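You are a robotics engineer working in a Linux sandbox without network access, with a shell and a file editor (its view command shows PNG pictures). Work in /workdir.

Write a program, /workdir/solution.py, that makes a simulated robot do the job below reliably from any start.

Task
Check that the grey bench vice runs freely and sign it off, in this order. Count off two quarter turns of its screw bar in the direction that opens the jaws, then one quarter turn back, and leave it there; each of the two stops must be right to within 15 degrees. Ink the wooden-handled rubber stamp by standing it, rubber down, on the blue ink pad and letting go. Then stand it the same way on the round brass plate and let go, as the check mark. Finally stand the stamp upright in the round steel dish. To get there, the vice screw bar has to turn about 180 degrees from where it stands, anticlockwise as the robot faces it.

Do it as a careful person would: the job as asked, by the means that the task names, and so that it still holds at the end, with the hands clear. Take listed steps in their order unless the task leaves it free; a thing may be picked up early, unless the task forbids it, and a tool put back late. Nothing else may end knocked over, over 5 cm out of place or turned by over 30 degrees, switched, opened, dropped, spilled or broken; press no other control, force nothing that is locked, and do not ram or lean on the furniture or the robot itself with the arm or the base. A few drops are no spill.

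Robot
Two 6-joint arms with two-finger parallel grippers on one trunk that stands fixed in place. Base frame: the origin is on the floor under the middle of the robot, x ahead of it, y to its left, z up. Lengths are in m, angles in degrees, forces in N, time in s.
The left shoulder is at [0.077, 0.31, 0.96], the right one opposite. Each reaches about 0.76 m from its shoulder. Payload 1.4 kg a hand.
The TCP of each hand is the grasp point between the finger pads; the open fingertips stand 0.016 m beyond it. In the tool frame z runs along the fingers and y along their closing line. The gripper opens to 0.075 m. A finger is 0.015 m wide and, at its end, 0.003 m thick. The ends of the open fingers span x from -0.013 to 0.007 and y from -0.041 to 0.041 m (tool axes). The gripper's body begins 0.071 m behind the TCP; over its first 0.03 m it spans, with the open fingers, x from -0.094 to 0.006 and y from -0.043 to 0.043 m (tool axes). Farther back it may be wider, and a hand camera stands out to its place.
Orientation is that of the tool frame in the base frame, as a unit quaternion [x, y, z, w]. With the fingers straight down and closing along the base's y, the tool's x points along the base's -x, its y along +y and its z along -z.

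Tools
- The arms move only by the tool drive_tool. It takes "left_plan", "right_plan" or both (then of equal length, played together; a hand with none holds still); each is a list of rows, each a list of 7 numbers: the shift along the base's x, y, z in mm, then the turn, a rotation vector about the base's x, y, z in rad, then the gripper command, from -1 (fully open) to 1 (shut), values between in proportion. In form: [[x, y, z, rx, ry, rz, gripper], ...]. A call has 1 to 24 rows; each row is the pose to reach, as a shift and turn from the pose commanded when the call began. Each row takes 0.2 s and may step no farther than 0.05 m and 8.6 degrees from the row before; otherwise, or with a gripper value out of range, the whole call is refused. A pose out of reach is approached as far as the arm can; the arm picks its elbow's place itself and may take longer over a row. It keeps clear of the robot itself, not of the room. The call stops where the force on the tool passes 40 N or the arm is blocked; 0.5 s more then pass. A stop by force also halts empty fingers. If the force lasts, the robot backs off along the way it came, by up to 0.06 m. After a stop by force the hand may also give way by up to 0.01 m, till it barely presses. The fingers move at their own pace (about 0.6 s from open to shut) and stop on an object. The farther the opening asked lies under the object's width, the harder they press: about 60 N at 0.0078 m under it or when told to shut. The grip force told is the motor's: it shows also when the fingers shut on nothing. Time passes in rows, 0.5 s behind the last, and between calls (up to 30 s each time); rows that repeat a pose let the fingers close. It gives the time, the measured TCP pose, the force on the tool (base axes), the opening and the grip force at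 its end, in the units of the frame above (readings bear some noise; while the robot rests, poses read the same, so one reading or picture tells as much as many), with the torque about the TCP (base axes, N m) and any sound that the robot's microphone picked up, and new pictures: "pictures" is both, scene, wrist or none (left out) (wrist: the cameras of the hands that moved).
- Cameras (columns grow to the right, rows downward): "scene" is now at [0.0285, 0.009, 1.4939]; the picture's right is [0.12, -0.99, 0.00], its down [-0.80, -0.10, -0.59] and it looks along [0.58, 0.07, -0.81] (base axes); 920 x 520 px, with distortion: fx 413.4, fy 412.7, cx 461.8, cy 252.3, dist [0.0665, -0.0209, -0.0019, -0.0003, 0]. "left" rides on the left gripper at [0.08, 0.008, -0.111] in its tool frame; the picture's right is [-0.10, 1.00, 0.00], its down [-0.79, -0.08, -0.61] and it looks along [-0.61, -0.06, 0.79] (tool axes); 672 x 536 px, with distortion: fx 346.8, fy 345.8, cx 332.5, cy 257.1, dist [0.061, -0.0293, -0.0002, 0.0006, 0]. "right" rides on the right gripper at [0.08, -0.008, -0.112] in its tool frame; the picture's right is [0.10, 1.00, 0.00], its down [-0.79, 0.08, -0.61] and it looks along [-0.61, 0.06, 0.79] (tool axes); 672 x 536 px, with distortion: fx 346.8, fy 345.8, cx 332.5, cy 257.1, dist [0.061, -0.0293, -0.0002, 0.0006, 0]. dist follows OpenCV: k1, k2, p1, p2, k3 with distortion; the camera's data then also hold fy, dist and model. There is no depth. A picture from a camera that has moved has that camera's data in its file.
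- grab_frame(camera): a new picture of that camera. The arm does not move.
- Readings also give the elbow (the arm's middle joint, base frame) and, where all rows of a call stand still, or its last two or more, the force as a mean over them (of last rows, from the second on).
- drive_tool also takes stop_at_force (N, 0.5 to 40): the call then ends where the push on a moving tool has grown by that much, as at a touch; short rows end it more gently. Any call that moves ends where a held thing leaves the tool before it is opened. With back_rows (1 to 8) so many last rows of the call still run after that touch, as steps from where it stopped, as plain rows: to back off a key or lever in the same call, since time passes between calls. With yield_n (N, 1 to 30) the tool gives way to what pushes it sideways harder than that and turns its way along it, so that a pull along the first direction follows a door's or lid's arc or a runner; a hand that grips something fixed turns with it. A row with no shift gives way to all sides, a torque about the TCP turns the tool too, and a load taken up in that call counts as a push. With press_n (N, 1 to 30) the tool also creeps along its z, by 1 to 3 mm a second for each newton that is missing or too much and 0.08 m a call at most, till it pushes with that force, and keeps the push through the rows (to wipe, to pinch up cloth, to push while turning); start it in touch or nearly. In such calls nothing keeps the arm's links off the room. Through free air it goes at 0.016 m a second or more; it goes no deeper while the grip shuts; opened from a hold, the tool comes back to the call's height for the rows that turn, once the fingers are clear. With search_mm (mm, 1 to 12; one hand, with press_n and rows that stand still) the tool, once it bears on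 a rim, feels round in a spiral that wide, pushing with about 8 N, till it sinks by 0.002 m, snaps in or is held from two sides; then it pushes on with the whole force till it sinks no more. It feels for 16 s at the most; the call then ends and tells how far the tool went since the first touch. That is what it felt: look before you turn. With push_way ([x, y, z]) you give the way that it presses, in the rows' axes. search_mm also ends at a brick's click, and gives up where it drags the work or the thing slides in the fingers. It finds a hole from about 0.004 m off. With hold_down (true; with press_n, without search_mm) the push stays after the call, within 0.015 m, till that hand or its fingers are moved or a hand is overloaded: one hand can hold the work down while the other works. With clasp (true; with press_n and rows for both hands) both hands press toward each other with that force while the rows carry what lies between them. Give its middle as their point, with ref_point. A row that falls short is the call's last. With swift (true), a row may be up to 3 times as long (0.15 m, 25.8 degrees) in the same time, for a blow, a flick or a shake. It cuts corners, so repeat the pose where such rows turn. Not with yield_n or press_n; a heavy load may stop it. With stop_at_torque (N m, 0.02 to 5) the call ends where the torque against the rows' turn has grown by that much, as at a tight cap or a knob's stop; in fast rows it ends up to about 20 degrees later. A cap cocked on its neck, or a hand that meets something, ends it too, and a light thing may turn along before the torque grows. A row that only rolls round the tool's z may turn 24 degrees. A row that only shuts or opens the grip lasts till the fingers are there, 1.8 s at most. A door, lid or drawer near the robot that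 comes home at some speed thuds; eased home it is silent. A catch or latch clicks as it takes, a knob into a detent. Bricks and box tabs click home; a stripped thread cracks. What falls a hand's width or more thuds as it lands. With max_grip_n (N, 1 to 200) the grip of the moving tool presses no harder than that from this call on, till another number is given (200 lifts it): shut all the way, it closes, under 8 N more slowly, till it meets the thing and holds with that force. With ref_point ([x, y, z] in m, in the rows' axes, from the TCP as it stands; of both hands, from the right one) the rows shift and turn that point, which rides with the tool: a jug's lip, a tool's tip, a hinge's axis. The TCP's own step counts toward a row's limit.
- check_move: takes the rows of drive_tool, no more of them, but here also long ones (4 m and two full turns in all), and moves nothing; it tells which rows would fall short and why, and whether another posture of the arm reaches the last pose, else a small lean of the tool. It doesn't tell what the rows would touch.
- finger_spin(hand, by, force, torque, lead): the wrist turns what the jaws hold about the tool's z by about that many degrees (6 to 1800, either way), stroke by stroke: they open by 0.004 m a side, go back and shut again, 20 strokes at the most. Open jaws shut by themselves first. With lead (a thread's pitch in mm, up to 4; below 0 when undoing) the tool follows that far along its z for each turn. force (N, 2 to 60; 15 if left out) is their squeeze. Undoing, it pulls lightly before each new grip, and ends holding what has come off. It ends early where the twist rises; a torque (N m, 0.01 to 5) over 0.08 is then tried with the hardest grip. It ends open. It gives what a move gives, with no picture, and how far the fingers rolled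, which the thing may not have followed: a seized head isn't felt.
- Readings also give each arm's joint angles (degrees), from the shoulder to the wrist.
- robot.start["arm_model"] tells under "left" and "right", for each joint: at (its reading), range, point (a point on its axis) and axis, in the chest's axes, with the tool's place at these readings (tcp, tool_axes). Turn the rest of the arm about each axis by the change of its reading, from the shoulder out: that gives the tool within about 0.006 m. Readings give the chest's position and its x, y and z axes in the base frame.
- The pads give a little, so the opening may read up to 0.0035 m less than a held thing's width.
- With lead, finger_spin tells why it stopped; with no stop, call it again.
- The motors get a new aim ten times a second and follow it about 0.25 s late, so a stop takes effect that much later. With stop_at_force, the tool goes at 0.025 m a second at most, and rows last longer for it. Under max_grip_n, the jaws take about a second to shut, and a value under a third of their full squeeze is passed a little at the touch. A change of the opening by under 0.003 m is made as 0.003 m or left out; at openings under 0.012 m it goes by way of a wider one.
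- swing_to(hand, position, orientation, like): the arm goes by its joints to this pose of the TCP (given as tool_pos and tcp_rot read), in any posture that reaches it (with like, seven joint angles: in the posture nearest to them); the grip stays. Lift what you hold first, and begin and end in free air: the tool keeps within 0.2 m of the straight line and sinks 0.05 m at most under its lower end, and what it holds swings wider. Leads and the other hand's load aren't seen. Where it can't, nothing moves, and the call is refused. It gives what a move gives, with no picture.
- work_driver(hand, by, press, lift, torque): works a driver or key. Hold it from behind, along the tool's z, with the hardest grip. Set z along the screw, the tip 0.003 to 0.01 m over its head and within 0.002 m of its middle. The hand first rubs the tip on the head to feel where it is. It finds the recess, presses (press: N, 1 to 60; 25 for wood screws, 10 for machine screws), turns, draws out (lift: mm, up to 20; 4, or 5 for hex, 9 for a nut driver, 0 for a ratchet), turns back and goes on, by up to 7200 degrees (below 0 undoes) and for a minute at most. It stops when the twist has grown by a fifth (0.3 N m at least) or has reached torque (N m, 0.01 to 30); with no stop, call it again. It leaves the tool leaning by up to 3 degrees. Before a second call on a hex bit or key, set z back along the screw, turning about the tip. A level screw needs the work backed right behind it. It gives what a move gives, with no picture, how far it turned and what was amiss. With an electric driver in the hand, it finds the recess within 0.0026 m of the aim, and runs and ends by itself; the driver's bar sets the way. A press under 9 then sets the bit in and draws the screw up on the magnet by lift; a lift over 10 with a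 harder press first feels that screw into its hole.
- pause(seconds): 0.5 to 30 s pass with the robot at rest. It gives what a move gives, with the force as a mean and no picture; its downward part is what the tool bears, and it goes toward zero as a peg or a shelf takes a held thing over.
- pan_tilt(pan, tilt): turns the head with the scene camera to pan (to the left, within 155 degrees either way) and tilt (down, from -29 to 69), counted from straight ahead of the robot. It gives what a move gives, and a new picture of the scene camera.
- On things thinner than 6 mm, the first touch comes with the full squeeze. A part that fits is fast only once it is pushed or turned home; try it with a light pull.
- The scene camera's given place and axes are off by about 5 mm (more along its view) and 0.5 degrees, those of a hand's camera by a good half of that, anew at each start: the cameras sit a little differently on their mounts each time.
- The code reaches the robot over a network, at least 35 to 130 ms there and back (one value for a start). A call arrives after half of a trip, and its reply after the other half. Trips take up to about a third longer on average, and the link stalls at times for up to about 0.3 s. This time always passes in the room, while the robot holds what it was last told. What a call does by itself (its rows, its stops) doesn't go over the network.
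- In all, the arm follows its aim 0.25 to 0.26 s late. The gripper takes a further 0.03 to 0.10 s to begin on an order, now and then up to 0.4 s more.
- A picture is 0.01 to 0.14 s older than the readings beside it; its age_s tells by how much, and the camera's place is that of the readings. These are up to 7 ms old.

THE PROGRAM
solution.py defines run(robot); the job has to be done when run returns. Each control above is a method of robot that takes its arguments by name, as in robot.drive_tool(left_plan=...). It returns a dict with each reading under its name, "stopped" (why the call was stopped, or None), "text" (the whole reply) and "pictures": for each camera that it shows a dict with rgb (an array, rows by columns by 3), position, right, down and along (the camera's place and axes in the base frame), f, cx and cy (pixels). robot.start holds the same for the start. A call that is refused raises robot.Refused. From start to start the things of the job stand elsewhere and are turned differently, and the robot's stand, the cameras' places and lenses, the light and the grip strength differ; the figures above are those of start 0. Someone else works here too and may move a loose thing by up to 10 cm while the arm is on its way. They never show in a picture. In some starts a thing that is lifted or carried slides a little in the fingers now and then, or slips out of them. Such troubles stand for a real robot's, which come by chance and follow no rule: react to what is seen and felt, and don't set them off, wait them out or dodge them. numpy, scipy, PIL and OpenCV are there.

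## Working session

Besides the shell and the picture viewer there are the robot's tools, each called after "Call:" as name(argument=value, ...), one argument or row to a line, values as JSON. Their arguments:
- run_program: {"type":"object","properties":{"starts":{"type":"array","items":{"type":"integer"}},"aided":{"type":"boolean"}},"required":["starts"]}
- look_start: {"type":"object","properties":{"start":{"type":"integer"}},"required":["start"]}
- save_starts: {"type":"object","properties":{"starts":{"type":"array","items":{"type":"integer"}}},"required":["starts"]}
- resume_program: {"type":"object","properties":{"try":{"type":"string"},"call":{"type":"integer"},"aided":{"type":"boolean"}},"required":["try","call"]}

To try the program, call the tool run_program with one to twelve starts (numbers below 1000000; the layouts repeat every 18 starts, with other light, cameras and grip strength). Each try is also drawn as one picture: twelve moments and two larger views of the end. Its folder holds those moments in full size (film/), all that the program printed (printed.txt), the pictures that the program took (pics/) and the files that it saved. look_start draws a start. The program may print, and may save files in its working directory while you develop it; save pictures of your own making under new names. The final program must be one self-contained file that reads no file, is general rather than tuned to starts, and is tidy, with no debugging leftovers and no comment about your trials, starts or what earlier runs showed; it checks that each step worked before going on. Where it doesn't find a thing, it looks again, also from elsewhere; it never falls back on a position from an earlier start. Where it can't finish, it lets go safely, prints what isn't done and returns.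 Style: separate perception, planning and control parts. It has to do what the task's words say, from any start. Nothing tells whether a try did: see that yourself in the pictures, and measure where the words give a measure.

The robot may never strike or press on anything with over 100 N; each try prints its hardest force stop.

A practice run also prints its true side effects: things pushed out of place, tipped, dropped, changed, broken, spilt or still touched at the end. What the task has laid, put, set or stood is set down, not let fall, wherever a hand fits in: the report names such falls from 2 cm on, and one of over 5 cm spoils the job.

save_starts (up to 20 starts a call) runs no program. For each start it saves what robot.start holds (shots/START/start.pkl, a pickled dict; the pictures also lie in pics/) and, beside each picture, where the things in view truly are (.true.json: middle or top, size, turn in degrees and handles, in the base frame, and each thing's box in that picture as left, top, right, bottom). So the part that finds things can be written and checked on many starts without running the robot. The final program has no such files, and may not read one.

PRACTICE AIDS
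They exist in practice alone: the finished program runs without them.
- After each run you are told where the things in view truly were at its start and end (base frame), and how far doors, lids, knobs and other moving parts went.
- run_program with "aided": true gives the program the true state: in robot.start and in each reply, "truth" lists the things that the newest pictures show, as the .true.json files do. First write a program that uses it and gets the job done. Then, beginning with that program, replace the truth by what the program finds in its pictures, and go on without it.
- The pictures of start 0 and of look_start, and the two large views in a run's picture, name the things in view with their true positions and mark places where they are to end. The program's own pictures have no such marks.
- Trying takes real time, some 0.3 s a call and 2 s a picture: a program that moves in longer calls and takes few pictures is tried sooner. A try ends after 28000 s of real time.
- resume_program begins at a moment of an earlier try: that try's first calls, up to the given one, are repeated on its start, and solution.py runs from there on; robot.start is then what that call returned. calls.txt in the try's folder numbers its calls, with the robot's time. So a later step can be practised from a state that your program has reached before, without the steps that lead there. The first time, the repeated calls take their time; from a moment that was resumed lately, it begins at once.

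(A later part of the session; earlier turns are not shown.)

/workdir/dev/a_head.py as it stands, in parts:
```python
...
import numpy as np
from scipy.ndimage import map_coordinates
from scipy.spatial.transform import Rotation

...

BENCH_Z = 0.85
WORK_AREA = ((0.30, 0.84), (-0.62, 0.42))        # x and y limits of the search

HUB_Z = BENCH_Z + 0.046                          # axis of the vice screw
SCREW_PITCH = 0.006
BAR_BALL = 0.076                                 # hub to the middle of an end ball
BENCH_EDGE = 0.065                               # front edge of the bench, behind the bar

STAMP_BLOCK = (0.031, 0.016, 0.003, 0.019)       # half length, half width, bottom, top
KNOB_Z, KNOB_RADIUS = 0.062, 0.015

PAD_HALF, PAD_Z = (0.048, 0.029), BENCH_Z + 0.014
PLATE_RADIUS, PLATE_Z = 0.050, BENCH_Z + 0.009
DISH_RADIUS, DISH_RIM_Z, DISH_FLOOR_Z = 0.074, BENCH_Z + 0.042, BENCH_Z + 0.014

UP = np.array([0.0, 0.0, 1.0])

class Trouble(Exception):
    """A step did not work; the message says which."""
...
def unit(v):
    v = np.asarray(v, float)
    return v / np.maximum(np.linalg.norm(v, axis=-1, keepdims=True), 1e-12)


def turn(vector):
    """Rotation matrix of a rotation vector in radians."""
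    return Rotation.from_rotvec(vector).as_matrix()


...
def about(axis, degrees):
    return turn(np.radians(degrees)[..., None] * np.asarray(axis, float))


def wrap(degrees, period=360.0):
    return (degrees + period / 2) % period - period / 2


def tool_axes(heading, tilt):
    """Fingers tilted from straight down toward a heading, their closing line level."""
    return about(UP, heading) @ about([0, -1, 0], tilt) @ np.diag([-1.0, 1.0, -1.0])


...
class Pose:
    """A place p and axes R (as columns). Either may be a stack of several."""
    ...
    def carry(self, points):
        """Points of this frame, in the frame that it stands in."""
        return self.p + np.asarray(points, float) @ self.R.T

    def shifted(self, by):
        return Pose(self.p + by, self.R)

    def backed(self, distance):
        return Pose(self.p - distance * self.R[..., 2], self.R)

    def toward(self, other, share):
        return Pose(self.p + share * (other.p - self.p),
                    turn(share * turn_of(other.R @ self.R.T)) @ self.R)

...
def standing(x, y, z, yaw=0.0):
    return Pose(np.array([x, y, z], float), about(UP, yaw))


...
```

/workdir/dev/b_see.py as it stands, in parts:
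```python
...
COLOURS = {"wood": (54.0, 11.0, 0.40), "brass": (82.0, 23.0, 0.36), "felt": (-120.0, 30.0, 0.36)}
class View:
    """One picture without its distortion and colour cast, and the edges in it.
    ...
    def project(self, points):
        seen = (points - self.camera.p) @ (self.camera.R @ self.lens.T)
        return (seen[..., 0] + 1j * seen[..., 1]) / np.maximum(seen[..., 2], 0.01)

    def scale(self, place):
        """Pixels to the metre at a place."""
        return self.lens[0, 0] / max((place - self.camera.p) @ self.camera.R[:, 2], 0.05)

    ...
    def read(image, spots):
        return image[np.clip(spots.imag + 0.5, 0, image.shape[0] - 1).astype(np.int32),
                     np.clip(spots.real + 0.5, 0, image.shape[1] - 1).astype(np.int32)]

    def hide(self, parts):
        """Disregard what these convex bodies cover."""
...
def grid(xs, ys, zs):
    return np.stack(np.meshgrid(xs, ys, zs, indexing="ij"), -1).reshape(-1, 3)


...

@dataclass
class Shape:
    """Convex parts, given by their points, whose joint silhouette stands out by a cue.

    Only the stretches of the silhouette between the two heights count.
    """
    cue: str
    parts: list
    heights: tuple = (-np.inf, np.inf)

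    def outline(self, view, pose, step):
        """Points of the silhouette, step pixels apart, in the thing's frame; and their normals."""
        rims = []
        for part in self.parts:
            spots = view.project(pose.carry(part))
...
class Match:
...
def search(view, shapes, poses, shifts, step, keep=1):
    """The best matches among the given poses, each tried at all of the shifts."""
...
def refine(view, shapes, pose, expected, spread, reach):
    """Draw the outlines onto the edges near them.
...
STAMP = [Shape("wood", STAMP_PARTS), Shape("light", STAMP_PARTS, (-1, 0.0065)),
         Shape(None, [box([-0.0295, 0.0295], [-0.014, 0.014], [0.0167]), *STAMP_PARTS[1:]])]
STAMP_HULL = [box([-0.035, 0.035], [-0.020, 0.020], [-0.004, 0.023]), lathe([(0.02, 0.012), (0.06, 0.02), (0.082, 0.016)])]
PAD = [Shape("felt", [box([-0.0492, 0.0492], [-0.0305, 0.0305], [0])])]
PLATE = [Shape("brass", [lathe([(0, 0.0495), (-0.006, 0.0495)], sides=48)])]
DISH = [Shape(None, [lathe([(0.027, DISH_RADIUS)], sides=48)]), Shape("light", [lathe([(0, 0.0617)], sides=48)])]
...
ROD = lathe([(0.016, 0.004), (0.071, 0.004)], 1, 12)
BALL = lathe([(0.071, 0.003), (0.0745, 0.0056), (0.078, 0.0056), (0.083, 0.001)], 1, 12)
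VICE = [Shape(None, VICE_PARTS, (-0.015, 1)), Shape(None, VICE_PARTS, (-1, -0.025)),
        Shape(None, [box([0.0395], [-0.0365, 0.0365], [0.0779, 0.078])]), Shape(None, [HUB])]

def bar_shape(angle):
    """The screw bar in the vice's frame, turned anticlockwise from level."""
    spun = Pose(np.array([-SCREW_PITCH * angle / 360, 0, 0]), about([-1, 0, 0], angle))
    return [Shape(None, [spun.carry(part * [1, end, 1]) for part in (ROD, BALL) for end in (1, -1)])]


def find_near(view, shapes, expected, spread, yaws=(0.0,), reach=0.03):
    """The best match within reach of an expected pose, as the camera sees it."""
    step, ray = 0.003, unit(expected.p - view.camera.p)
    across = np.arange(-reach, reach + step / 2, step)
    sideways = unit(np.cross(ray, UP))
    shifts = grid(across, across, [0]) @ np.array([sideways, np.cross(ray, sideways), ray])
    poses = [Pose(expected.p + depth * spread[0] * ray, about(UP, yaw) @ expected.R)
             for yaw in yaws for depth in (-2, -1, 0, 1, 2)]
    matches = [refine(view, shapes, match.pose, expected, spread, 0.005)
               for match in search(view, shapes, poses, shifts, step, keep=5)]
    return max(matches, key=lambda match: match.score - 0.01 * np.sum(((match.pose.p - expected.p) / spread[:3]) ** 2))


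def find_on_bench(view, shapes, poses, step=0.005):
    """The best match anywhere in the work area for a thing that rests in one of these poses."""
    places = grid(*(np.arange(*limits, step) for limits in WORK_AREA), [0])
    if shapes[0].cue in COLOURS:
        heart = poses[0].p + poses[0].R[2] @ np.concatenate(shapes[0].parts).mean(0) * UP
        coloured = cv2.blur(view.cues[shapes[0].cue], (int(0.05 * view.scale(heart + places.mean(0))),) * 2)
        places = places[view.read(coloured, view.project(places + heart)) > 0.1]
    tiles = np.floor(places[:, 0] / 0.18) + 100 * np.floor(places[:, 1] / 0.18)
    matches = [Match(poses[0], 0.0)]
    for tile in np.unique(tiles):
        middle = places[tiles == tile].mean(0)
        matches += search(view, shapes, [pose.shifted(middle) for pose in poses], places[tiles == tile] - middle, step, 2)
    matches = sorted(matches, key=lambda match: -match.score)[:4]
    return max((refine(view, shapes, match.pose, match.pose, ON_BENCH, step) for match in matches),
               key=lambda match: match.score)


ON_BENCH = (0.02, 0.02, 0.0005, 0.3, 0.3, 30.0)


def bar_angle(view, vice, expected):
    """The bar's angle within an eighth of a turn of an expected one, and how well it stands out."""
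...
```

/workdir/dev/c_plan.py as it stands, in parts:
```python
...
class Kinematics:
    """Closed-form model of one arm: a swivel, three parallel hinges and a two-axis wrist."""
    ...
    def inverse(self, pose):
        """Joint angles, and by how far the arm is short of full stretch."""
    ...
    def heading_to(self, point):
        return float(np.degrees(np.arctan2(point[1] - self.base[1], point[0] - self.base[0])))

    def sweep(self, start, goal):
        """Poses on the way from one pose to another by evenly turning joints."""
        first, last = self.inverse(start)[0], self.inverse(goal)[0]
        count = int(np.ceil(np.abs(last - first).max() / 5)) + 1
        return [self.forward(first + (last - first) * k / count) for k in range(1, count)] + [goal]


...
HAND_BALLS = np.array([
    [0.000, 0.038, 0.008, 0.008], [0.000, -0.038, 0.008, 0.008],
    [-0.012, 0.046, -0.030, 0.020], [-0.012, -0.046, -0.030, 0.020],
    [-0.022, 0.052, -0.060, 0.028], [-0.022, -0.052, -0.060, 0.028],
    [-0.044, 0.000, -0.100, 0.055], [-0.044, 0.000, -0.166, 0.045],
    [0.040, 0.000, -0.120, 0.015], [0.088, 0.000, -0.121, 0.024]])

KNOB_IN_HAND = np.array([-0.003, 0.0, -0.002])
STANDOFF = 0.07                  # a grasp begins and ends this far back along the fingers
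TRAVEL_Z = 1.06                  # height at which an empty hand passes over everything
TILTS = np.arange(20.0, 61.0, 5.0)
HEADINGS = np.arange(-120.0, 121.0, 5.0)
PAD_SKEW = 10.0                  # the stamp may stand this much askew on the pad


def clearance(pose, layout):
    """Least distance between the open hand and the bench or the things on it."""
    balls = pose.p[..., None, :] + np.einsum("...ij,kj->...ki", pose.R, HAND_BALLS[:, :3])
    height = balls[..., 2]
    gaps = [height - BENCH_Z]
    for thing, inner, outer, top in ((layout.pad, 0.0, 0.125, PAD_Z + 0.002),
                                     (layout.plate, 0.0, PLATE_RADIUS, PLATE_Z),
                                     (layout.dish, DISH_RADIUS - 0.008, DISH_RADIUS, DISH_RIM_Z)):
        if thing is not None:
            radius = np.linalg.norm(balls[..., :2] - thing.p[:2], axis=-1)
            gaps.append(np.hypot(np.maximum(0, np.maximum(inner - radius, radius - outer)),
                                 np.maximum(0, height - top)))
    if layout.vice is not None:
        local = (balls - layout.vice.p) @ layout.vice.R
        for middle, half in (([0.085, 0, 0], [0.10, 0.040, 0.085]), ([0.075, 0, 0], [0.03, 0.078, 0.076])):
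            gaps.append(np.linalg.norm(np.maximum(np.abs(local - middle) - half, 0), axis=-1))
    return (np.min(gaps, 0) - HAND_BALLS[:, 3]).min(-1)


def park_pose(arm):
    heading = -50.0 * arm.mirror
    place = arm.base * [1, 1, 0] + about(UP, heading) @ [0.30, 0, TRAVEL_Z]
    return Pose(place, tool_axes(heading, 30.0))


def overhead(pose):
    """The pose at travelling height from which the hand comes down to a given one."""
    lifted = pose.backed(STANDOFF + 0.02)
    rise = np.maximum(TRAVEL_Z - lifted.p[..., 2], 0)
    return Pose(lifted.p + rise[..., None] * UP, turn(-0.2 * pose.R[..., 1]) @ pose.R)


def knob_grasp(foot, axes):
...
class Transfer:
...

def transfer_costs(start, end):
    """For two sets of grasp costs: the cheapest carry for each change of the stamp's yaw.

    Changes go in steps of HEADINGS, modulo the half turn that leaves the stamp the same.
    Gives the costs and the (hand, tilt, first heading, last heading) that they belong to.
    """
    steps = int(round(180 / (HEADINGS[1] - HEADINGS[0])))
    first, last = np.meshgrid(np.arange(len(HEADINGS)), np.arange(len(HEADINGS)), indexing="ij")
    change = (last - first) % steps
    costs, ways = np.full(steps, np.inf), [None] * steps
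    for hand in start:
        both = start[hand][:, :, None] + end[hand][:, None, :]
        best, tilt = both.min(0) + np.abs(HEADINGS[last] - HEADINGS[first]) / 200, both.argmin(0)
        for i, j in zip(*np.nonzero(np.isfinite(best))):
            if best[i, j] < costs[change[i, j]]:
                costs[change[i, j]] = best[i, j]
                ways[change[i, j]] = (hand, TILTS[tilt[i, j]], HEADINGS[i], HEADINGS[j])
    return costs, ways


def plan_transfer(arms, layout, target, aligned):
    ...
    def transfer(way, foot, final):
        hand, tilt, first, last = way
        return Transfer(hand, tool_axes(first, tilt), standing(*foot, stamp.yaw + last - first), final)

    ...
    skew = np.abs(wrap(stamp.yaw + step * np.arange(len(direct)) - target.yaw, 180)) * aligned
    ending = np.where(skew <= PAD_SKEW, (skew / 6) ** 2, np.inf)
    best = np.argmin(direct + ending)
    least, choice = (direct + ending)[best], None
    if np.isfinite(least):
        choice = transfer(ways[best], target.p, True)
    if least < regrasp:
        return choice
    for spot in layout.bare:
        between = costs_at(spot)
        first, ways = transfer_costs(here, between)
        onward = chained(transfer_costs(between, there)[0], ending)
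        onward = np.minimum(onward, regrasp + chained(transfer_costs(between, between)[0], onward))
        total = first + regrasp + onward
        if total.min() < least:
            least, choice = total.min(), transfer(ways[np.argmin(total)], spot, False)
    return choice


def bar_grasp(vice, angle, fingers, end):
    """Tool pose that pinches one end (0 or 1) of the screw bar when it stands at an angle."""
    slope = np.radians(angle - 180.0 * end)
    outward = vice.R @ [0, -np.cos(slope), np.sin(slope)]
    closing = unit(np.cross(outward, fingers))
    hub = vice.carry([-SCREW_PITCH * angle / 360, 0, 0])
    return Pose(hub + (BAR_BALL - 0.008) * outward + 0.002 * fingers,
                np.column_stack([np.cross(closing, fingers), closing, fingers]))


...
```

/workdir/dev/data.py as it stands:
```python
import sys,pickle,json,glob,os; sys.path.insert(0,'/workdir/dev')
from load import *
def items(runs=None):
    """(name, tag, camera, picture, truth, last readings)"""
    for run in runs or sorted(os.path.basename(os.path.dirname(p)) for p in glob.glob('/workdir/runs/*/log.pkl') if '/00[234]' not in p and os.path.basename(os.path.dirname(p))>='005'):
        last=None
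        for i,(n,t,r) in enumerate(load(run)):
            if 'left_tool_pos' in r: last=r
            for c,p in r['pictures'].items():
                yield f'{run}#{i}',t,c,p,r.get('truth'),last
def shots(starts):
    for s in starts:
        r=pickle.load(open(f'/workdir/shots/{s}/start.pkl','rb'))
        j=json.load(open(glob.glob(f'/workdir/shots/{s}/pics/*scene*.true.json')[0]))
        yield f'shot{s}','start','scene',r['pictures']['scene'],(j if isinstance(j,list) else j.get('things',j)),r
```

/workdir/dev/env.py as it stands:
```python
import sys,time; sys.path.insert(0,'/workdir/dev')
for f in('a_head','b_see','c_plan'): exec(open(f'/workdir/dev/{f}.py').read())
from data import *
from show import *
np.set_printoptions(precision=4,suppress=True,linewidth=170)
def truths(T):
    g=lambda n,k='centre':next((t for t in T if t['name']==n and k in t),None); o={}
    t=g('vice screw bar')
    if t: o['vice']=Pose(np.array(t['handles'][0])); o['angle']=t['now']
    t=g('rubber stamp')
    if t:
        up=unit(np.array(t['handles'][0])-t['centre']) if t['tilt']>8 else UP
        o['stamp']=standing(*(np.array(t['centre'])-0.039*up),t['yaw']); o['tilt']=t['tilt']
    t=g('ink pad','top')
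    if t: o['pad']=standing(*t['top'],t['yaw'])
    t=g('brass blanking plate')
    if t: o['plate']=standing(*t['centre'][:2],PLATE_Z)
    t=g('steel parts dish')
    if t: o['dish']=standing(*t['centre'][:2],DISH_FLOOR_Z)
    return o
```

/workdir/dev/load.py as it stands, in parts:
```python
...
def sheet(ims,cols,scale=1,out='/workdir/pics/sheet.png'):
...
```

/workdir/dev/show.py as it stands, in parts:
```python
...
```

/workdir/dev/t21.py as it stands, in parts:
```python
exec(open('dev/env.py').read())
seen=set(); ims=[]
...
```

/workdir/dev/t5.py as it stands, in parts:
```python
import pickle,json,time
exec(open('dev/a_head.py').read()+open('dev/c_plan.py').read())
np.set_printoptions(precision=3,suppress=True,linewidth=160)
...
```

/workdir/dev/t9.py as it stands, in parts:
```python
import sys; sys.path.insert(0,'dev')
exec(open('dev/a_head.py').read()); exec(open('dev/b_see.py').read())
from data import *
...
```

```bash
cd /workdir && cp -r dev dev_v1 && python3 - <<'EOF'
import re
a=open('dev/a_head.py').read()
a=a.replace("from scipy.ndimage import map_coordinates\n","from scipy.spatial import cKDTree\n")
i=a.index("BENCH_Z = 0.85"); j=a.index("UP = np.array")
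a=a[:i]+'''BENCH_Z = 0.85
WORK_AREA = ((0.28, 0.86), (-0.62, 0.42))        # x and y limits of the search

HUB_Z = BENCH_Z + 0.046                          # axis of the vice screw
BAR_BALL = 0.076                                 # from the hub to the middle of an end ball
BENCH_CORNER = (0.065, 0.10)                     # the bench's front left corner, from the hub

KNOB_Z = 0.062                                   # from the stamp's rubber to its knob's middle
STAMP_RADIUS = 0.035                             # of the circle round its block

PAD_RADIUS, PAD_Z = 0.125, BENCH_Z + 0.014       # the radius takes in the open lid
PLATE_RADIUS, PLATE_Z = 0.050, BENCH_Z + 0.009
DISH_RADIUS, DISH_RIM_Z, DISH_FLOOR_Z = 0.074, BENCH_Z + 0.042, BENCH_Z + 0.014

'''+a[j:]
i=a.index("@dataclass\nclass Layout")
a=a[:i]+'''@dataclass
class Layout:
    """Where the things are. Pad, plate and dish are given by the surface to stand on."""
    vice: Pose = None
    bar: float = None                # the screw bar's angle, anticlockwise from level
    stamp: Pose = None
    pad: Pose = None
    plate: Pose = None
    dish: Pose = None
    bare: np.ndarray = None          # spots of the bench with room for the stamp
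    clutter: cKDTree = None          # x and y of whatever else is on the bench


'''
open('dev/a_head.py','w').write(a)

b=open('dev/b_see.py').read()
i=b.index("def bar_shape")
b=b[:i]+'''def bar_shape(angle):
    """The screw bar in the vice's frame, turned anticlockwise from level."""
    spun = Pose(np.zeros(3), about([-1, 0, 0], angle))
    return [Shape(None, [spun.carry(part * [1, end, 1]) for part in (ROD, BALL) for end in (1, -1)])]


# The surfaces that the stamp is stood on: looks, height, and the turns that tell apart.
SURFACES = {"pad": (PAD, PAD_Z, np.arange(0.0, 180.0, 12.0)),
            "plate": (PLATE, PLATE_Z, [0.0]), "dish": (DISH, DISH_FLOOR_Z, [0.0])}

# How far a thing may be from its expected pose: along x, y and z, and turned about them.
RESTING = (0.02, 0.02, 0.0005, 0.3, 0.3, 30.0)
ROUGHLY = (0.010, 0.010, 0.008, 3.0, 3.0, 6.0)
CLOSELY = (0.004, 0.004, 0.004, 3.0, 3.0, 4.0)


def find_on_bench(view, shapes, poses, area, step):
    """The best match anywhere in an area for a thing that rests in one of these poses."""
    places = grid(*(np.arange(*limits, step) for limits in area), [0])
    if shapes[0].cue in COLOURS:
        heart = poses[0].p + poses[0].R[2] @ np.concatenate(shapes[0].parts).mean(0) * UP
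        coloured = cv2.blur(view.cues[shapes[0].cue], (int(0.05 * view.scale(heart + places.mean(0))),) * 2)
        places = places[view.read(coloured, view.project(places + heart)) > 0.1]
    tiles = np.floor(places[:, 0] / 0.18) + 100 * np.floor(places[:, 1] / 0.18)
    matches = []
    for tile in np.unique(tiles):
        middle = places[tiles == tile].mean(0)
        matches += search(view, shapes, [pose.shifted(middle) for pose in poses], places[tiles == tile] - middle, step, 2)
    matches = sorted(matches, key=lambda match: -match.score)[:4]
    return max((refine(view, shapes, match.pose, match.pose, RESTING, step) for match in matches),
               key=lambda match: match.score, default=Match(poses[0], 0.0))


def find_near(view, shapes, expected, spread, yaws=(0.0,)):
    """The best match near an expected pose, as the camera sees it."""
    step, reach, ray = 0.003, 3.5 * spread[0], unit(expected.p - view.camera.p)
    across = np.arange(-reach, reach + step / 2, step)
    sideways = unit(np.cross(ray, UP))
    shifts = grid(across, across, [0]) @ np.array([sideways, np.cross(ray, sideways), ray])
    poses = [Pose(expected.p + depth * spread[0] * ray, about(UP, yaw) @ expected.R)
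             for yaw in yaws for depth in (-2, -1, 0, 1, 2)]
    matches = [refine(view, shapes, match.pose, expected, spread, 0.005)
               for match in search(view, shapes, poses, shifts, step, keep=5)]
    return max(matches, key=lambda match: match.score - 0.01 * np.sum(((match.pose.p - expected.p) / spread[:3]) ** 2))


def locate(view, shapes, expected, spread, least):
    """The pose of a thing in a close view; None unless it shows clearly where it is expected."""
    yaws = (-1.3 * spread[5], 0.0, 1.3 * spread[5])
    match = find_near(view, shapes, expected, spread, yaws)
    if np.linalg.norm(match.pose.p - expected.p) > 1.5 * spread[0]:
        match = find_near(view, shapes, Pose(match.pose.p, expected.R), spread, yaws)
    near = np.linalg.norm(match.pose.p - expected.p) < 4 * spread[0]
    return match.pose if near and match.score > least else None


def bar_angle(view, vice, expected, within):
    """The bar's angle near an expected one, and by how much it stands out from all others."""
    angles = expected + np.arange(-within, within + 0.5, 1.0)
    scores = np.array([search(view, bar_shape(angle), [vice], np.zeros((1, 3)), 0.0025)[0].score for angle in angles])
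    scores = np.maximum(scores - np.median(scores), 1e-6)
    off = np.abs(wrap(angles - angles[np.argmax(scores)], 180))
    return float(np.average(angles[off < 8], weights=scores[off < 8] ** 2)), scores.max() - scores[off > 14].max()


def locate_bar(view, vice, angle):
    """The vice's pose and the bar's angle in a close view; None if they don't show clearly."""
    for within in (45, 30):
        match = find_near(view, VICE + bar_shape(angle), vice, ROUGHLY, (-4.0, 0.0, 4.0))
        angle, lead = bar_angle(view, match.pose, angle, within)
    return (match.pose, angle) if match.score > 0.35 and lead > 0.05 else None


def survey_vice(view):
    """The vice and its bar's angle by name, if the head camera sees them."""
    poses, found = [standing(0, 0, HUB_Z, yaw) for yaw in (-8.0, 0.0, 8.0)], []
    for shapes in (VICE, VICE + bar_shape(0.0)):
        pose = find_on_bench(view, shapes, poses, WORK_AREA, 0.008).pose
        angle = bar_angle(view, pose, 80.0, 89)[0]
        found.append((refine(view, VICE + bar_shape(angle), pose, pose, RESTING, 0.004), angle))
    match, angle = max(found, key=lambda pair: pair[0].score)
    return {"vice": match.pose, "bar": angle} if match.score > 0.54 else {}


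def survey_bench(view, known):
    """The loose things that the head camera sees, by name, and the room between them."""
    corner = known.vice.p[:2] + BENCH_CORNER
    area, found = ((corner[0], WORK_AREA[0][1]), (WORK_AREA[1][0], corner[1])), {}
    for name, (shapes, height, yaws) in SURFACES.items():
        match = find_on_bench(view, shapes, [standing(0, 0, height, yaw) for yaw in yaws], area, 0.005)
        if match.score > 0.55:
            found[name] = match.pose
    surfaces = [found.get(name, getattr(known, name)) for name in SURFACES]
    surfaces = [surface for surface in surfaces if surface is not None]
    poses = [standing(0, 0, PLATE_Z, yaw) for yaw in np.arange(0.0, 180.0, 15.0)]
    match = find_on_bench(view, STAMP[:1], poses, area, 0.004)
    stamp = rest_on(view, match.pose, surfaces)
    if surfaces and match.score > (0.6 if stamp.p[2] < BENCH_Z + 0.001 else 0.45):
        view.hide([stamp.carry(part) for part in STAMP_HULL])
        found["stamp"] = stamp
        found["bare"], found["clutter"] = map_bench(view, area, surfaces + [known.vice.shifted([0.11, 0, 0])])
    return found


def rest_on(view, stamp, surfaces):
    """Slide a stamp along the line of sight onto the surface that it stands on, or the bench."""
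    ray = (stamp.p - view.camera.p) / (stamp.p[2] - view.camera.p[2])
    for surface in surfaces:
        rested = stamp.shifted((surface.p[2] - stamp.p[2]) * ray)
        if np.linalg.norm(rested.p - surface.p) < 0.05:
            return rested
    return stamp.shifted((BENCH_Z - stamp.p[2]) * ray)


def map_bench(view, area, things):
    """Spots of the bench that have room for the stamp, and the clutter apart from known things."""
    step = 0.002
    xs, ys = (np.arange(*limits, step) for limits in area)
    places = grid(xs, ys, [BENCH_Z]).reshape(len(xs), len(ys), 3)
    edged = np.hypot(*np.gradient(cv2.GaussianBlur(view.cues["light"], (0, 0), 1.0))) > 0.13
    plain = ~view.read(edged & view.valid, view.project(places))
    plain[[0, -1]] = plain[:, [0, -1]] = False
    apart = np.min([np.linalg.norm((places - thing.p)[..., :2], axis=-1) for thing in things], 0)
    patches = cv2.connectedComponents(plain.astype(np.uint8), connectivity=4)[1]
    bench = plain & np.isin(patches, patches[apart < 0.07])
    room = step * cv2.distanceTransform(bench.astype(np.uint8), cv2.DIST_L2, 5)
    bare = (room > STAMP_RADIUS + 0.015) & (apart < 0.2)
    clutter = ~bench & (apart > 0.13) & (places[..., 0] > xs[0] + 0.04)
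    return places[::10, ::10][bare[::10, ::10]], cKDTree(places[::3, ::3][clutter[::3, ::3]][:, :2])


'''
open('dev/b_see.py','w').write(b)
EOF
cat > dev/t22.py <<'EOF'
exec(open('dev/env.py').read())
cur=None; ims=[]; k=0
for name,tag,c,p,T,last in items():
    run=name.split('#')[0]
    if c!='scene' or tag!='survey': continue
    k+=1
    first=run!=cur
    if not first and k%3: continue
    v=View(p); tr=truths(T); t0=time.time()
    if first: cur=run; L=Layout(**survey_vice(v)); print('vice',round(L.bar,1),round(time.time()-t0,1))
    t0=time.time(); f=survey_bench(v,L); L=replace(L,**f)
    print(name,len(f),[((getattr(L,n).p-tr[n].p)*1000).round().astype(int).tolist() for n in('stamp','pad','plate','dish')],len(L.bare),L.clutter.n,round(time.time()-t0,1))
    if first:
        im=cv2.undistort(p['rgb'],v.lens,np.array(p['dist'],float))
        for P,col in((np.c_[L.clutter.data,np.full(L.clutter.n,BENCH_Z)],(255,0,0)),(L.bare,(0,255,0))):
            for q in v.project(P): cv2.circle(im,(int(q.real),int(q.imag)),int(col[1]>0),col,-1)
        ims.append((name,im[70:330,200:800]))
sheet(ims,2,1)
EOF
python3 dev/t22.py
```

```text
vice 1.0 1.8
005_start0#5 6 [[-4, 4, 0], [-5, 4, 0], [-4, 4, 0], [-4, 5, 0]] 44 2657 0.7
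005_start0#57 6 [[-2, 4, 0], [-6, 4, 0], [-4, 5, 0], [-4, 4, 0]] 46 3014 0.9
vice 0.3 1.4
005_start5#5 6 [[0, 1, 0], [-4, -1, 0], [0, 0, 0], [1, 0, 0]] 35 1934 0.6
005_start5#87 6 [[4, -1, 0], [-5, -1, 0], [0, -1, 0], [1, 0, 0]] 49 2043 0.6
vice 1.1 1.6
006_start12#5 6 [[0, 0, 0], [-3, 1, 0], [-1, 0, 0], [1, -3, 0]] 24 3073 0.6
006_start12#85 6 [[1, 1, 0], [-3, 1, 0], [-1, 0, 0], [1, -3, 0]] 26 3296 0.6
vice 0.0 2.5
006_start17#5 6 [[-11, 4, 0], [-9, 4, 0], [-10, 6, 0], [-11, 8, 0]] 54 3232 1.0
006_start17#79 6 [[-10, 6, 0], [-9, 4, 0], [-9, 6, 0], [-11, 8, 0]] 69 3523 1.1
vice 1.0 2.0
006_start2#5 6 [[9, 1, 0], [5, 3, 0], [6, 3, 0], [9, 1, 0]] 41 2369 0.6
006_start2#28 6 [[10, 1, 0], [5, 3, 0], [6, 3, 0], [9, 1, 0]] 43 2372 0.6
006_start2#108 6 [[6, 1, 0], [5, 3, 0], [6, 2, 0], [9, 1, 0]] 57 2736 0.6
vice 4.4 2.6
006_start4#5 6 [[-2, 9, 0], [-3, 10, 0], [-2, 9, 0], [-2, 10, 0]] 46 2778 0.7
006_start4#28 6 [[-3, 10, 0], [-3, 10, 0], [-2, 9, 0], [-2, 10, 0]] 46 2740 1.0
006_start4#107 6 [[-1, 7, 0], [-3, 10, 0], [-2, 9, 0], [-2, 10, 0]] 50 3076 1.1
vice 0.4 2.5
006_start7#5 6 [[-11, 7, 0], [-9, 6, 0], [-9, 9, 0], [-9, 11, 0]] 43 3224 1.0
006_start7#52 6 [[-6, 6, 0], [-10, 7, 0], [-9, 9, 0], [-9, 11, 0]] 43 3557 1.1
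vice -0.8 2.6
006_start8#5 6 [[1, 0, 0], [-1, 0, 0], [0, 1, 0], [1, 2, 0]] 46 2785 1.0
006_start8#84 6 [[0, 0, 0], [-1, 0, 0], [0, 1, 0], [1, 2, 0]] 61 3219 0.8
```

View /workdir/pics/sheet.png

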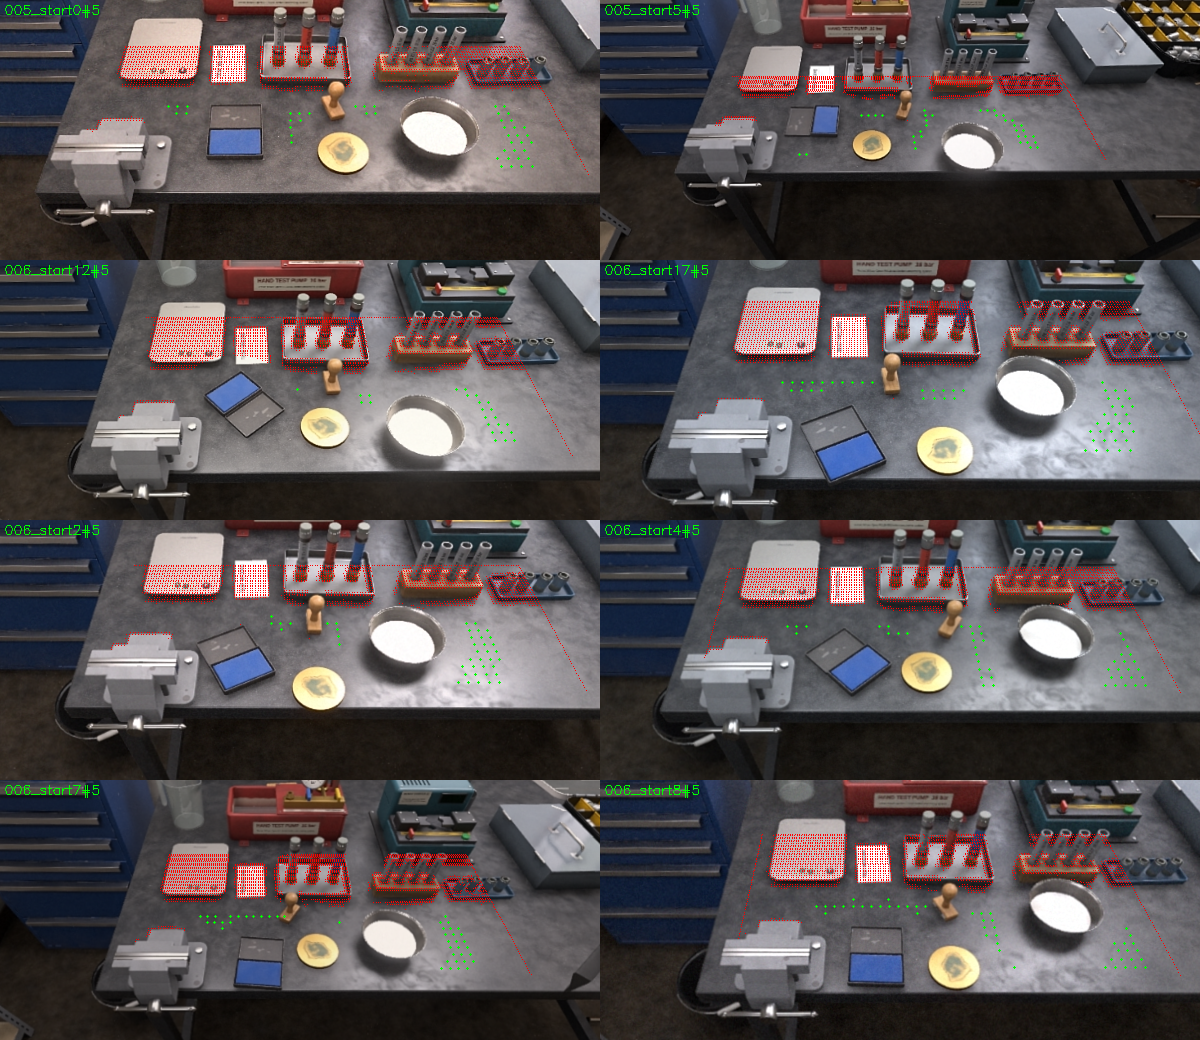

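```bash
cd /workdir && python3 - <<'EOF'
c=open('dev/c_plan.py').read()
i=c.index("KNOB_IN_HAND =")
c=c[:i]+'''KNOB_IN_HAND = np.array([-0.003, 0.0, -0.002])
BALL_IN_HAND = np.array([-0.004, 0.0, 0.003])
STANDOFF = 0.07                  # a grasp begins and ends this far back along the fingers
TRAVEL_Z = 1.06                  # height at which an empty hand passes over everything
TILTS = np.arange(20.0, 61.0, 5.0)
HEADINGS = np.arange(-120.0, 121.0, 5.0)
PAD_SKEW = 10.0                  # the stamp may stand this much askew on the pad
SLOPES = (-8.0, 190.0)           # the pinched end of the bar stays between these angles


def gaps_to_things(points, layout):
    """Distance from each point to the nearest of the pad, the plate, the dish and the vice."""
    gaps = []
    for thing, inner, outer, top in ((layout.pad, 0.0, PAD_RADIUS, PAD_Z + 0.002),
                                     (layout.plate, 0.0, PLATE_RADIUS, PLATE_Z),
                                     (layout.dish, DISH_RADIUS - 0.008, DISH_RADIUS, DISH_RIM_Z)):
        if thing is not None:
            radius = np.linalg.norm(points[..., :2] - thing.p[:2], axis=-1)
            gaps.append(np.hypot(np.maximum(0, np.maximum(inner - radius, radius - outer)),
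                                 np.maximum(0, points[..., 2] - top)))
    local = (points - layout.vice.p) @ layout.vice.R
    for middle, half in (([0.085, 0, 0], [0.10, 0.040, 0.085]), ([0.075, 0, 0], [0.03, 0.078, 0.078])):
        gaps.append(np.linalg.norm(np.maximum(np.abs(local - middle) - half, 0), axis=-1))
    return np.min(gaps, 0)


def hand_balls(pose):
    return pose.p[..., None, :] + np.einsum("...ij,kj->...ki", pose.R, HAND_BALLS[:, :3])


def clearance(pose, layout):
    """Least distance between the open hand and the bench or the known things on it."""
    balls = hand_balls(pose)
    return (np.minimum(balls[..., 2] - BENCH_Z, gaps_to_things(balls, layout)) - HAND_BALLS[:, 3]).min(-1)


def overhang(pose, layout):
    """How far the fingers come into the space over the clutter, whose height isn't known."""
    distances = layout.clutter.query(hand_balls(pose)[..., :6, :2])[0]
    return np.maximum(HAND_BALLS[:6, 3] + 0.005 - distances, 0).max(-1)


def park_pose(arm):
    heading = -50.0 * arm.mirror
    place = arm.base * [1, 1, 0] + about(UP, heading) @ [0.30, 0, TRAVEL_Z]
    return Pose(place, tool_axes(heading, 30.0))


def overhead(pose):
    """The pose at travelling height from which the hand comes down to a given one."""
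    lifted = pose.backed(STANDOFF + 0.02)
    rise = np.maximum(TRAVEL_Z - lifted.p[..., 2], 0)
    return Pose(lifted.p + rise[..., None] * UP, turn(-0.2 * pose.R[..., 1]) @ pose.R)


def knob_grasp(knob, axes):
    """Tool pose that takes the stamp's knob at a given point."""
    return Pose(knob - axes @ KNOB_IN_HAND, axes)


def grasp_costs(arm, foot, layout):
    """Cost of holding a standing stamp at each tilt and heading; infinite where it can't be."""
    tilt, heading = (values.ravel() for values in np.meshgrid(TILTS, HEADINGS, indexing="ij"))
    grasp = knob_grasp(foot + KNOB_Z * UP, tool_axes(heading, tilt))
    poses = [grasp, grasp.shifted(0.06 * UP), grasp.backed(STANDOFF), overhead(grasp)]
    room = np.min([arm.room(pose) for pose in poses], 0)
    clear = np.min([clearance(pose, layout) for pose in poses], 0)
    aside = np.abs(heading - arm.heading_to(foot))
    cost = (0.15 * np.maximum(0, 18 - room) + 100 * np.maximum(0, 0.03 - clear) + 100 * overhang(grasp, layout)
            + 0.01 * np.abs(tilt - 35) + (aside / 60) ** 2)
    return np.where((room > 6) & (clear > 0.010) & (aside < 80), cost, np.inf).reshape(len(TILTS), -1)


def carry_height(layout, start, goal):
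    """Height of the stamp's rubber at which it passes over all that lies between two points."""
    way = np.linspace(start, goal, 20) * [1, 1, 0]
    height = PAD_Z + 0.028
    while gaps_to_things(way + (height - 0.034) * UP, replace(layout, pad=None, plate=None)).min() < STAMP_RADIUS + 0.015:
        height += 0.002
    return height


@dataclass
class Transfer:
    """One carry of the stamp: the hand, the tool's axes at the grasp, and where to."""
    hand: str
    axes: np.ndarray
    goal: Pose
    final: bool


'''+c[c.index("def transfer_costs"):c.index("def bar_grasp")]+'''def stands_on(stamp, surface, aligned):
    """Whether the stamp stands well within a surface (and in line with it, if aligned)."""
    local = surface.inverse() @ stamp
    if aligned:
        return abs(local.p[0]) < 0.018 and abs(local.p[1]) < 0.012 and abs(wrap(local.yaw, 180)) < 2.5 * PAD_SKEW
    return np.linalg.norm(local.p) < 0.022


def ball_at(slope):
    return BAR_BALL * np.array([0, -np.cos(np.radians(slope)), np.sin(np.radians(slope))])


def bar_grasp(vice, slope, fingers):
    """Tool pose that pinches the end of the screw bar that stands at a slope."""
    closing = unit(np.cross(vice.R @ ball_at(slope), fingers))
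    axes = np.column_stack([np.cross(closing, fingers), closing, fingers])
    return Pose(vice.carry(ball_at(slope)) - axes @ BALL_IN_HAND, axes)


def bar_lookout(arm, vice, slope):
    """Tool pose close over one end of the bar, from which the hand's camera faces the vice."""
    place = vice.carry([-0.045, 0, 0.075] + ball_at(slope) * [0, 0.7, 0.15])
    return Pose(place, tool_axes((vice.yaw + arm.heading_to(place)) / 2, 45.0))


def plan_crank(arms, vice):
    """The hand and the direction of its fingers, as square to the bar as the joints allow."""
    best, choice = -np.inf, None
    for hand, arm in arms.items():
        for _, tilt, aside in grid([0], np.arange(36.0, 53.0, 4.0), np.arange(-25.0, 26.0, 5.0)):
            fingers = tool_axes(vice.yaw + aside, tilt)[:, 2]
            poses = [bar_grasp(vice, slope, fingers) for slope in np.linspace(*SLOPES, 12)]
            room = min(min(arm.room(pose), arm.room(pose.backed(0.04))) for pose in poses)
            merit = min(room, 10) + 0.3 * tilt - 0.1 * abs(aside)
            if room > 2 and merit > best:
                best, choice = merit, (hand, fingers)
    if choice is None:
        raise Trouble("the screw bar is out of reach")
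    return choice


'''
c=c.replace('''    for spot in layout.bare:
        between''','''    for spot in [*layout.bare, stamp.p]:
        between''').replace('''            least, choice = total.min(), transfer(ways[np.argmin(total)], spot, False)
    return choice''','''            least, choice = total.min(), transfer(ways[np.argmin(total)], spot, False)
    if choice is None:
        raise Trouble("no hand can take the stamp there")
    return choice''')
open('dev/c_plan.py','w').write(c)
b=open('dev/b_see.py').read()
b=b.replace('''    return {"vice": match.pose, "bar": angle} if match.score > 0.54 else {}''','''    return {"vice": match.pose, "bar": bar_angle(view, match.pose, angle, 30)[0]} if match.score > 0.54 else {}''')
open('dev/b_see.py','w').write(b)
EOF
cat > dev/t23.py <<'EOF'
exec(open('dev/env.py').read())
for name,tag,c,p,T,r in shots(range(18)):
    tr=truths(T); M={h:Kinematics(r,h) for h in('left','right')}; V=tr['vice']
    hand,f=plan_crank(M,V); m=M[hand]
    room=min(min(m.room(bar_grasp(V,s,f)),m.room(bar_grasp(V,s,f).backed(.04))) for s in np.linspace(*SLOPES,30))
    lo=[bar_lookout(m,V,s) for s in(0,90,180)]
    def line(a,b): return min(m.room(a.toward(b,k/10)) for k in range(11))
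    sw=m.sweep(park_pose(m),overhead(lo[0])); L=Layout(vice=V)
    print(name,V.p[:2],hand,'tilt %.0f head %.0f room %.0f'%(np.degrees(np.arccos(-f[2])),np.degrees(np.arctan2(f[1],f[0])),room),'look',[int(m.room(q)) for q in lo],'lines',[int(line(q,bar_grasp(V,s,f).backed(.04))) for q,s in zip(lo,(0,90,180))],'over',[int(line(q,overhead(q))) for q in lo],'sweep z %.3f clear %.3f'%(min(q.p[2] for q in sw),min(clearance(q,L) for q in sw)), 'lookclear %.3f'%min(clearance(q,L) for q in lo))
EOF
python3 dev/t23.py
```

```text
shot0 [0.373 0.26 ] left tilt 52 head 0 room 10 look [38, 39, 36] lines [24, 36, 13] over [38, 34, 33] sweep z 1.060 clear 0.078 lookclear 0.010
shot1 [0.323 0.16 ] left tilt 40 head 0 room 12 look [41, 39, 33] lines [41, 39, 18] over [38, 32, 28] sweep z 1.060 clear 0.065 lookclear 0.003
shot2 [0.373 0.21 ] left tilt 48 head 0 room 12 look [41, 40, 36] lines [36, 40, 15] over [41, 38, 34] sweep z 1.060 clear 0.071 lookclear 0.007
shot3 [0.323 0.16 ] left tilt 40 head 0 room 12 look [41, 39, 33] lines [41, 39, 18] over [38, 32, 28] sweep z 1.060 clear 0.065 lookclear 0.003
shot4 [0.373 0.21 ] left tilt 48 head 0 room 12 look [41, 40, 36] lines [36, 40, 15] over [41, 38, 34] sweep z 1.060 clear 0.071 lookclear 0.007
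shot5 [0.423 0.31 ] left tilt 52 head 0 room 21 look [43, 45, 44] lines [23, 42, 26] over [43, 44, 43] sweep z 1.060 clear 0.094 lookclear 0.013
shot6 [0.373 0.21 ] left tilt 48 head 0 room 12 look [41, 40, 36] lines [36, 40, 15] over [41, 38, 34] sweep z 1.060 clear 0.071 lookclear 0.007
shot7 [0.323 0.21 ] left tilt 52 head -25 room 9 look [36, 36, 31] lines [15, 33, 15] over [33, 29, 25] sweep z 1.060 clear 0.069 lookclear 0.006
shot8 [0.323 0.16 ] left tilt 40 head 0 room 12 look [41, 39, 33] lines [41, 39, 18] over [38, 32, 28] sweep z 1.060 clear 0.064 lookclear 0.003
shot9 [0.323 0.16 ] left tilt 40 head 0 room 12 look [41, 39, 33] lines [41, 39, 18] over [38, 32, 28] sweep z 1.060 clear 0.065 lookclear 0.003
shot10 [0.323 0.21 ] left tilt 52 head -25 room 9 look [36, 36, 31] lines [15, 33, 15] over [33, 29, 25] sweep z 1.060 clear 0.069 lookclear 0.006
shot11 [0.323 0.21 ] left tilt 52 head -25 room 9 look [36, 36, 32] lines [15, 33, 15] over [33, 29, 25] sweep z 1.060 clear 0.069 lookclear 0.006
shot12 [0.323 0.21 ] left tilt 52 head -25 room 9 look [36, 36, 32] lines [15, 33, 15] over [33, 29, 25] sweep z 1.060 clear 0.069 lookclear 0.006
shot13 [0.323 0.21 ] left tilt 52 head -25 room 9 look [36, 36, 32] lines [15, 33, 15] over [33, 29, 25] sweep z 1.060 clear 0.069 lookclear 0.006
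shot14 [0.373 0.26 ] left tilt 52 head 0 room 10 look [38, 39, 36] lines [24, 36, 13] over [38, 34, 33] sweep z 1.060 clear 0.078 lookclear 0.010
shot15 [0.323 0.21 ] left tilt 52 head -25 room 9 look [36, 36, 31] lines [15, 33, 15] over [33, 29, 25] sweep z 1.060 clear 0.069 lookclear 0.006
shot16 [0.323 0.21 ] left tilt 52 head -25 room 9 look [36, 36, 32] lines [15, 33, 15] over [33, 29, 25] sweep z 1.060 clear 0.069 lookclear 0.006
shot17 [0.323 0.21 ] left tilt 52 head -25 room 9 look [36, 36, 31] lines [15, 33, 15] over [33, 28, 25] sweep z 1.060 clear 0.069 lookclear 0.006
```

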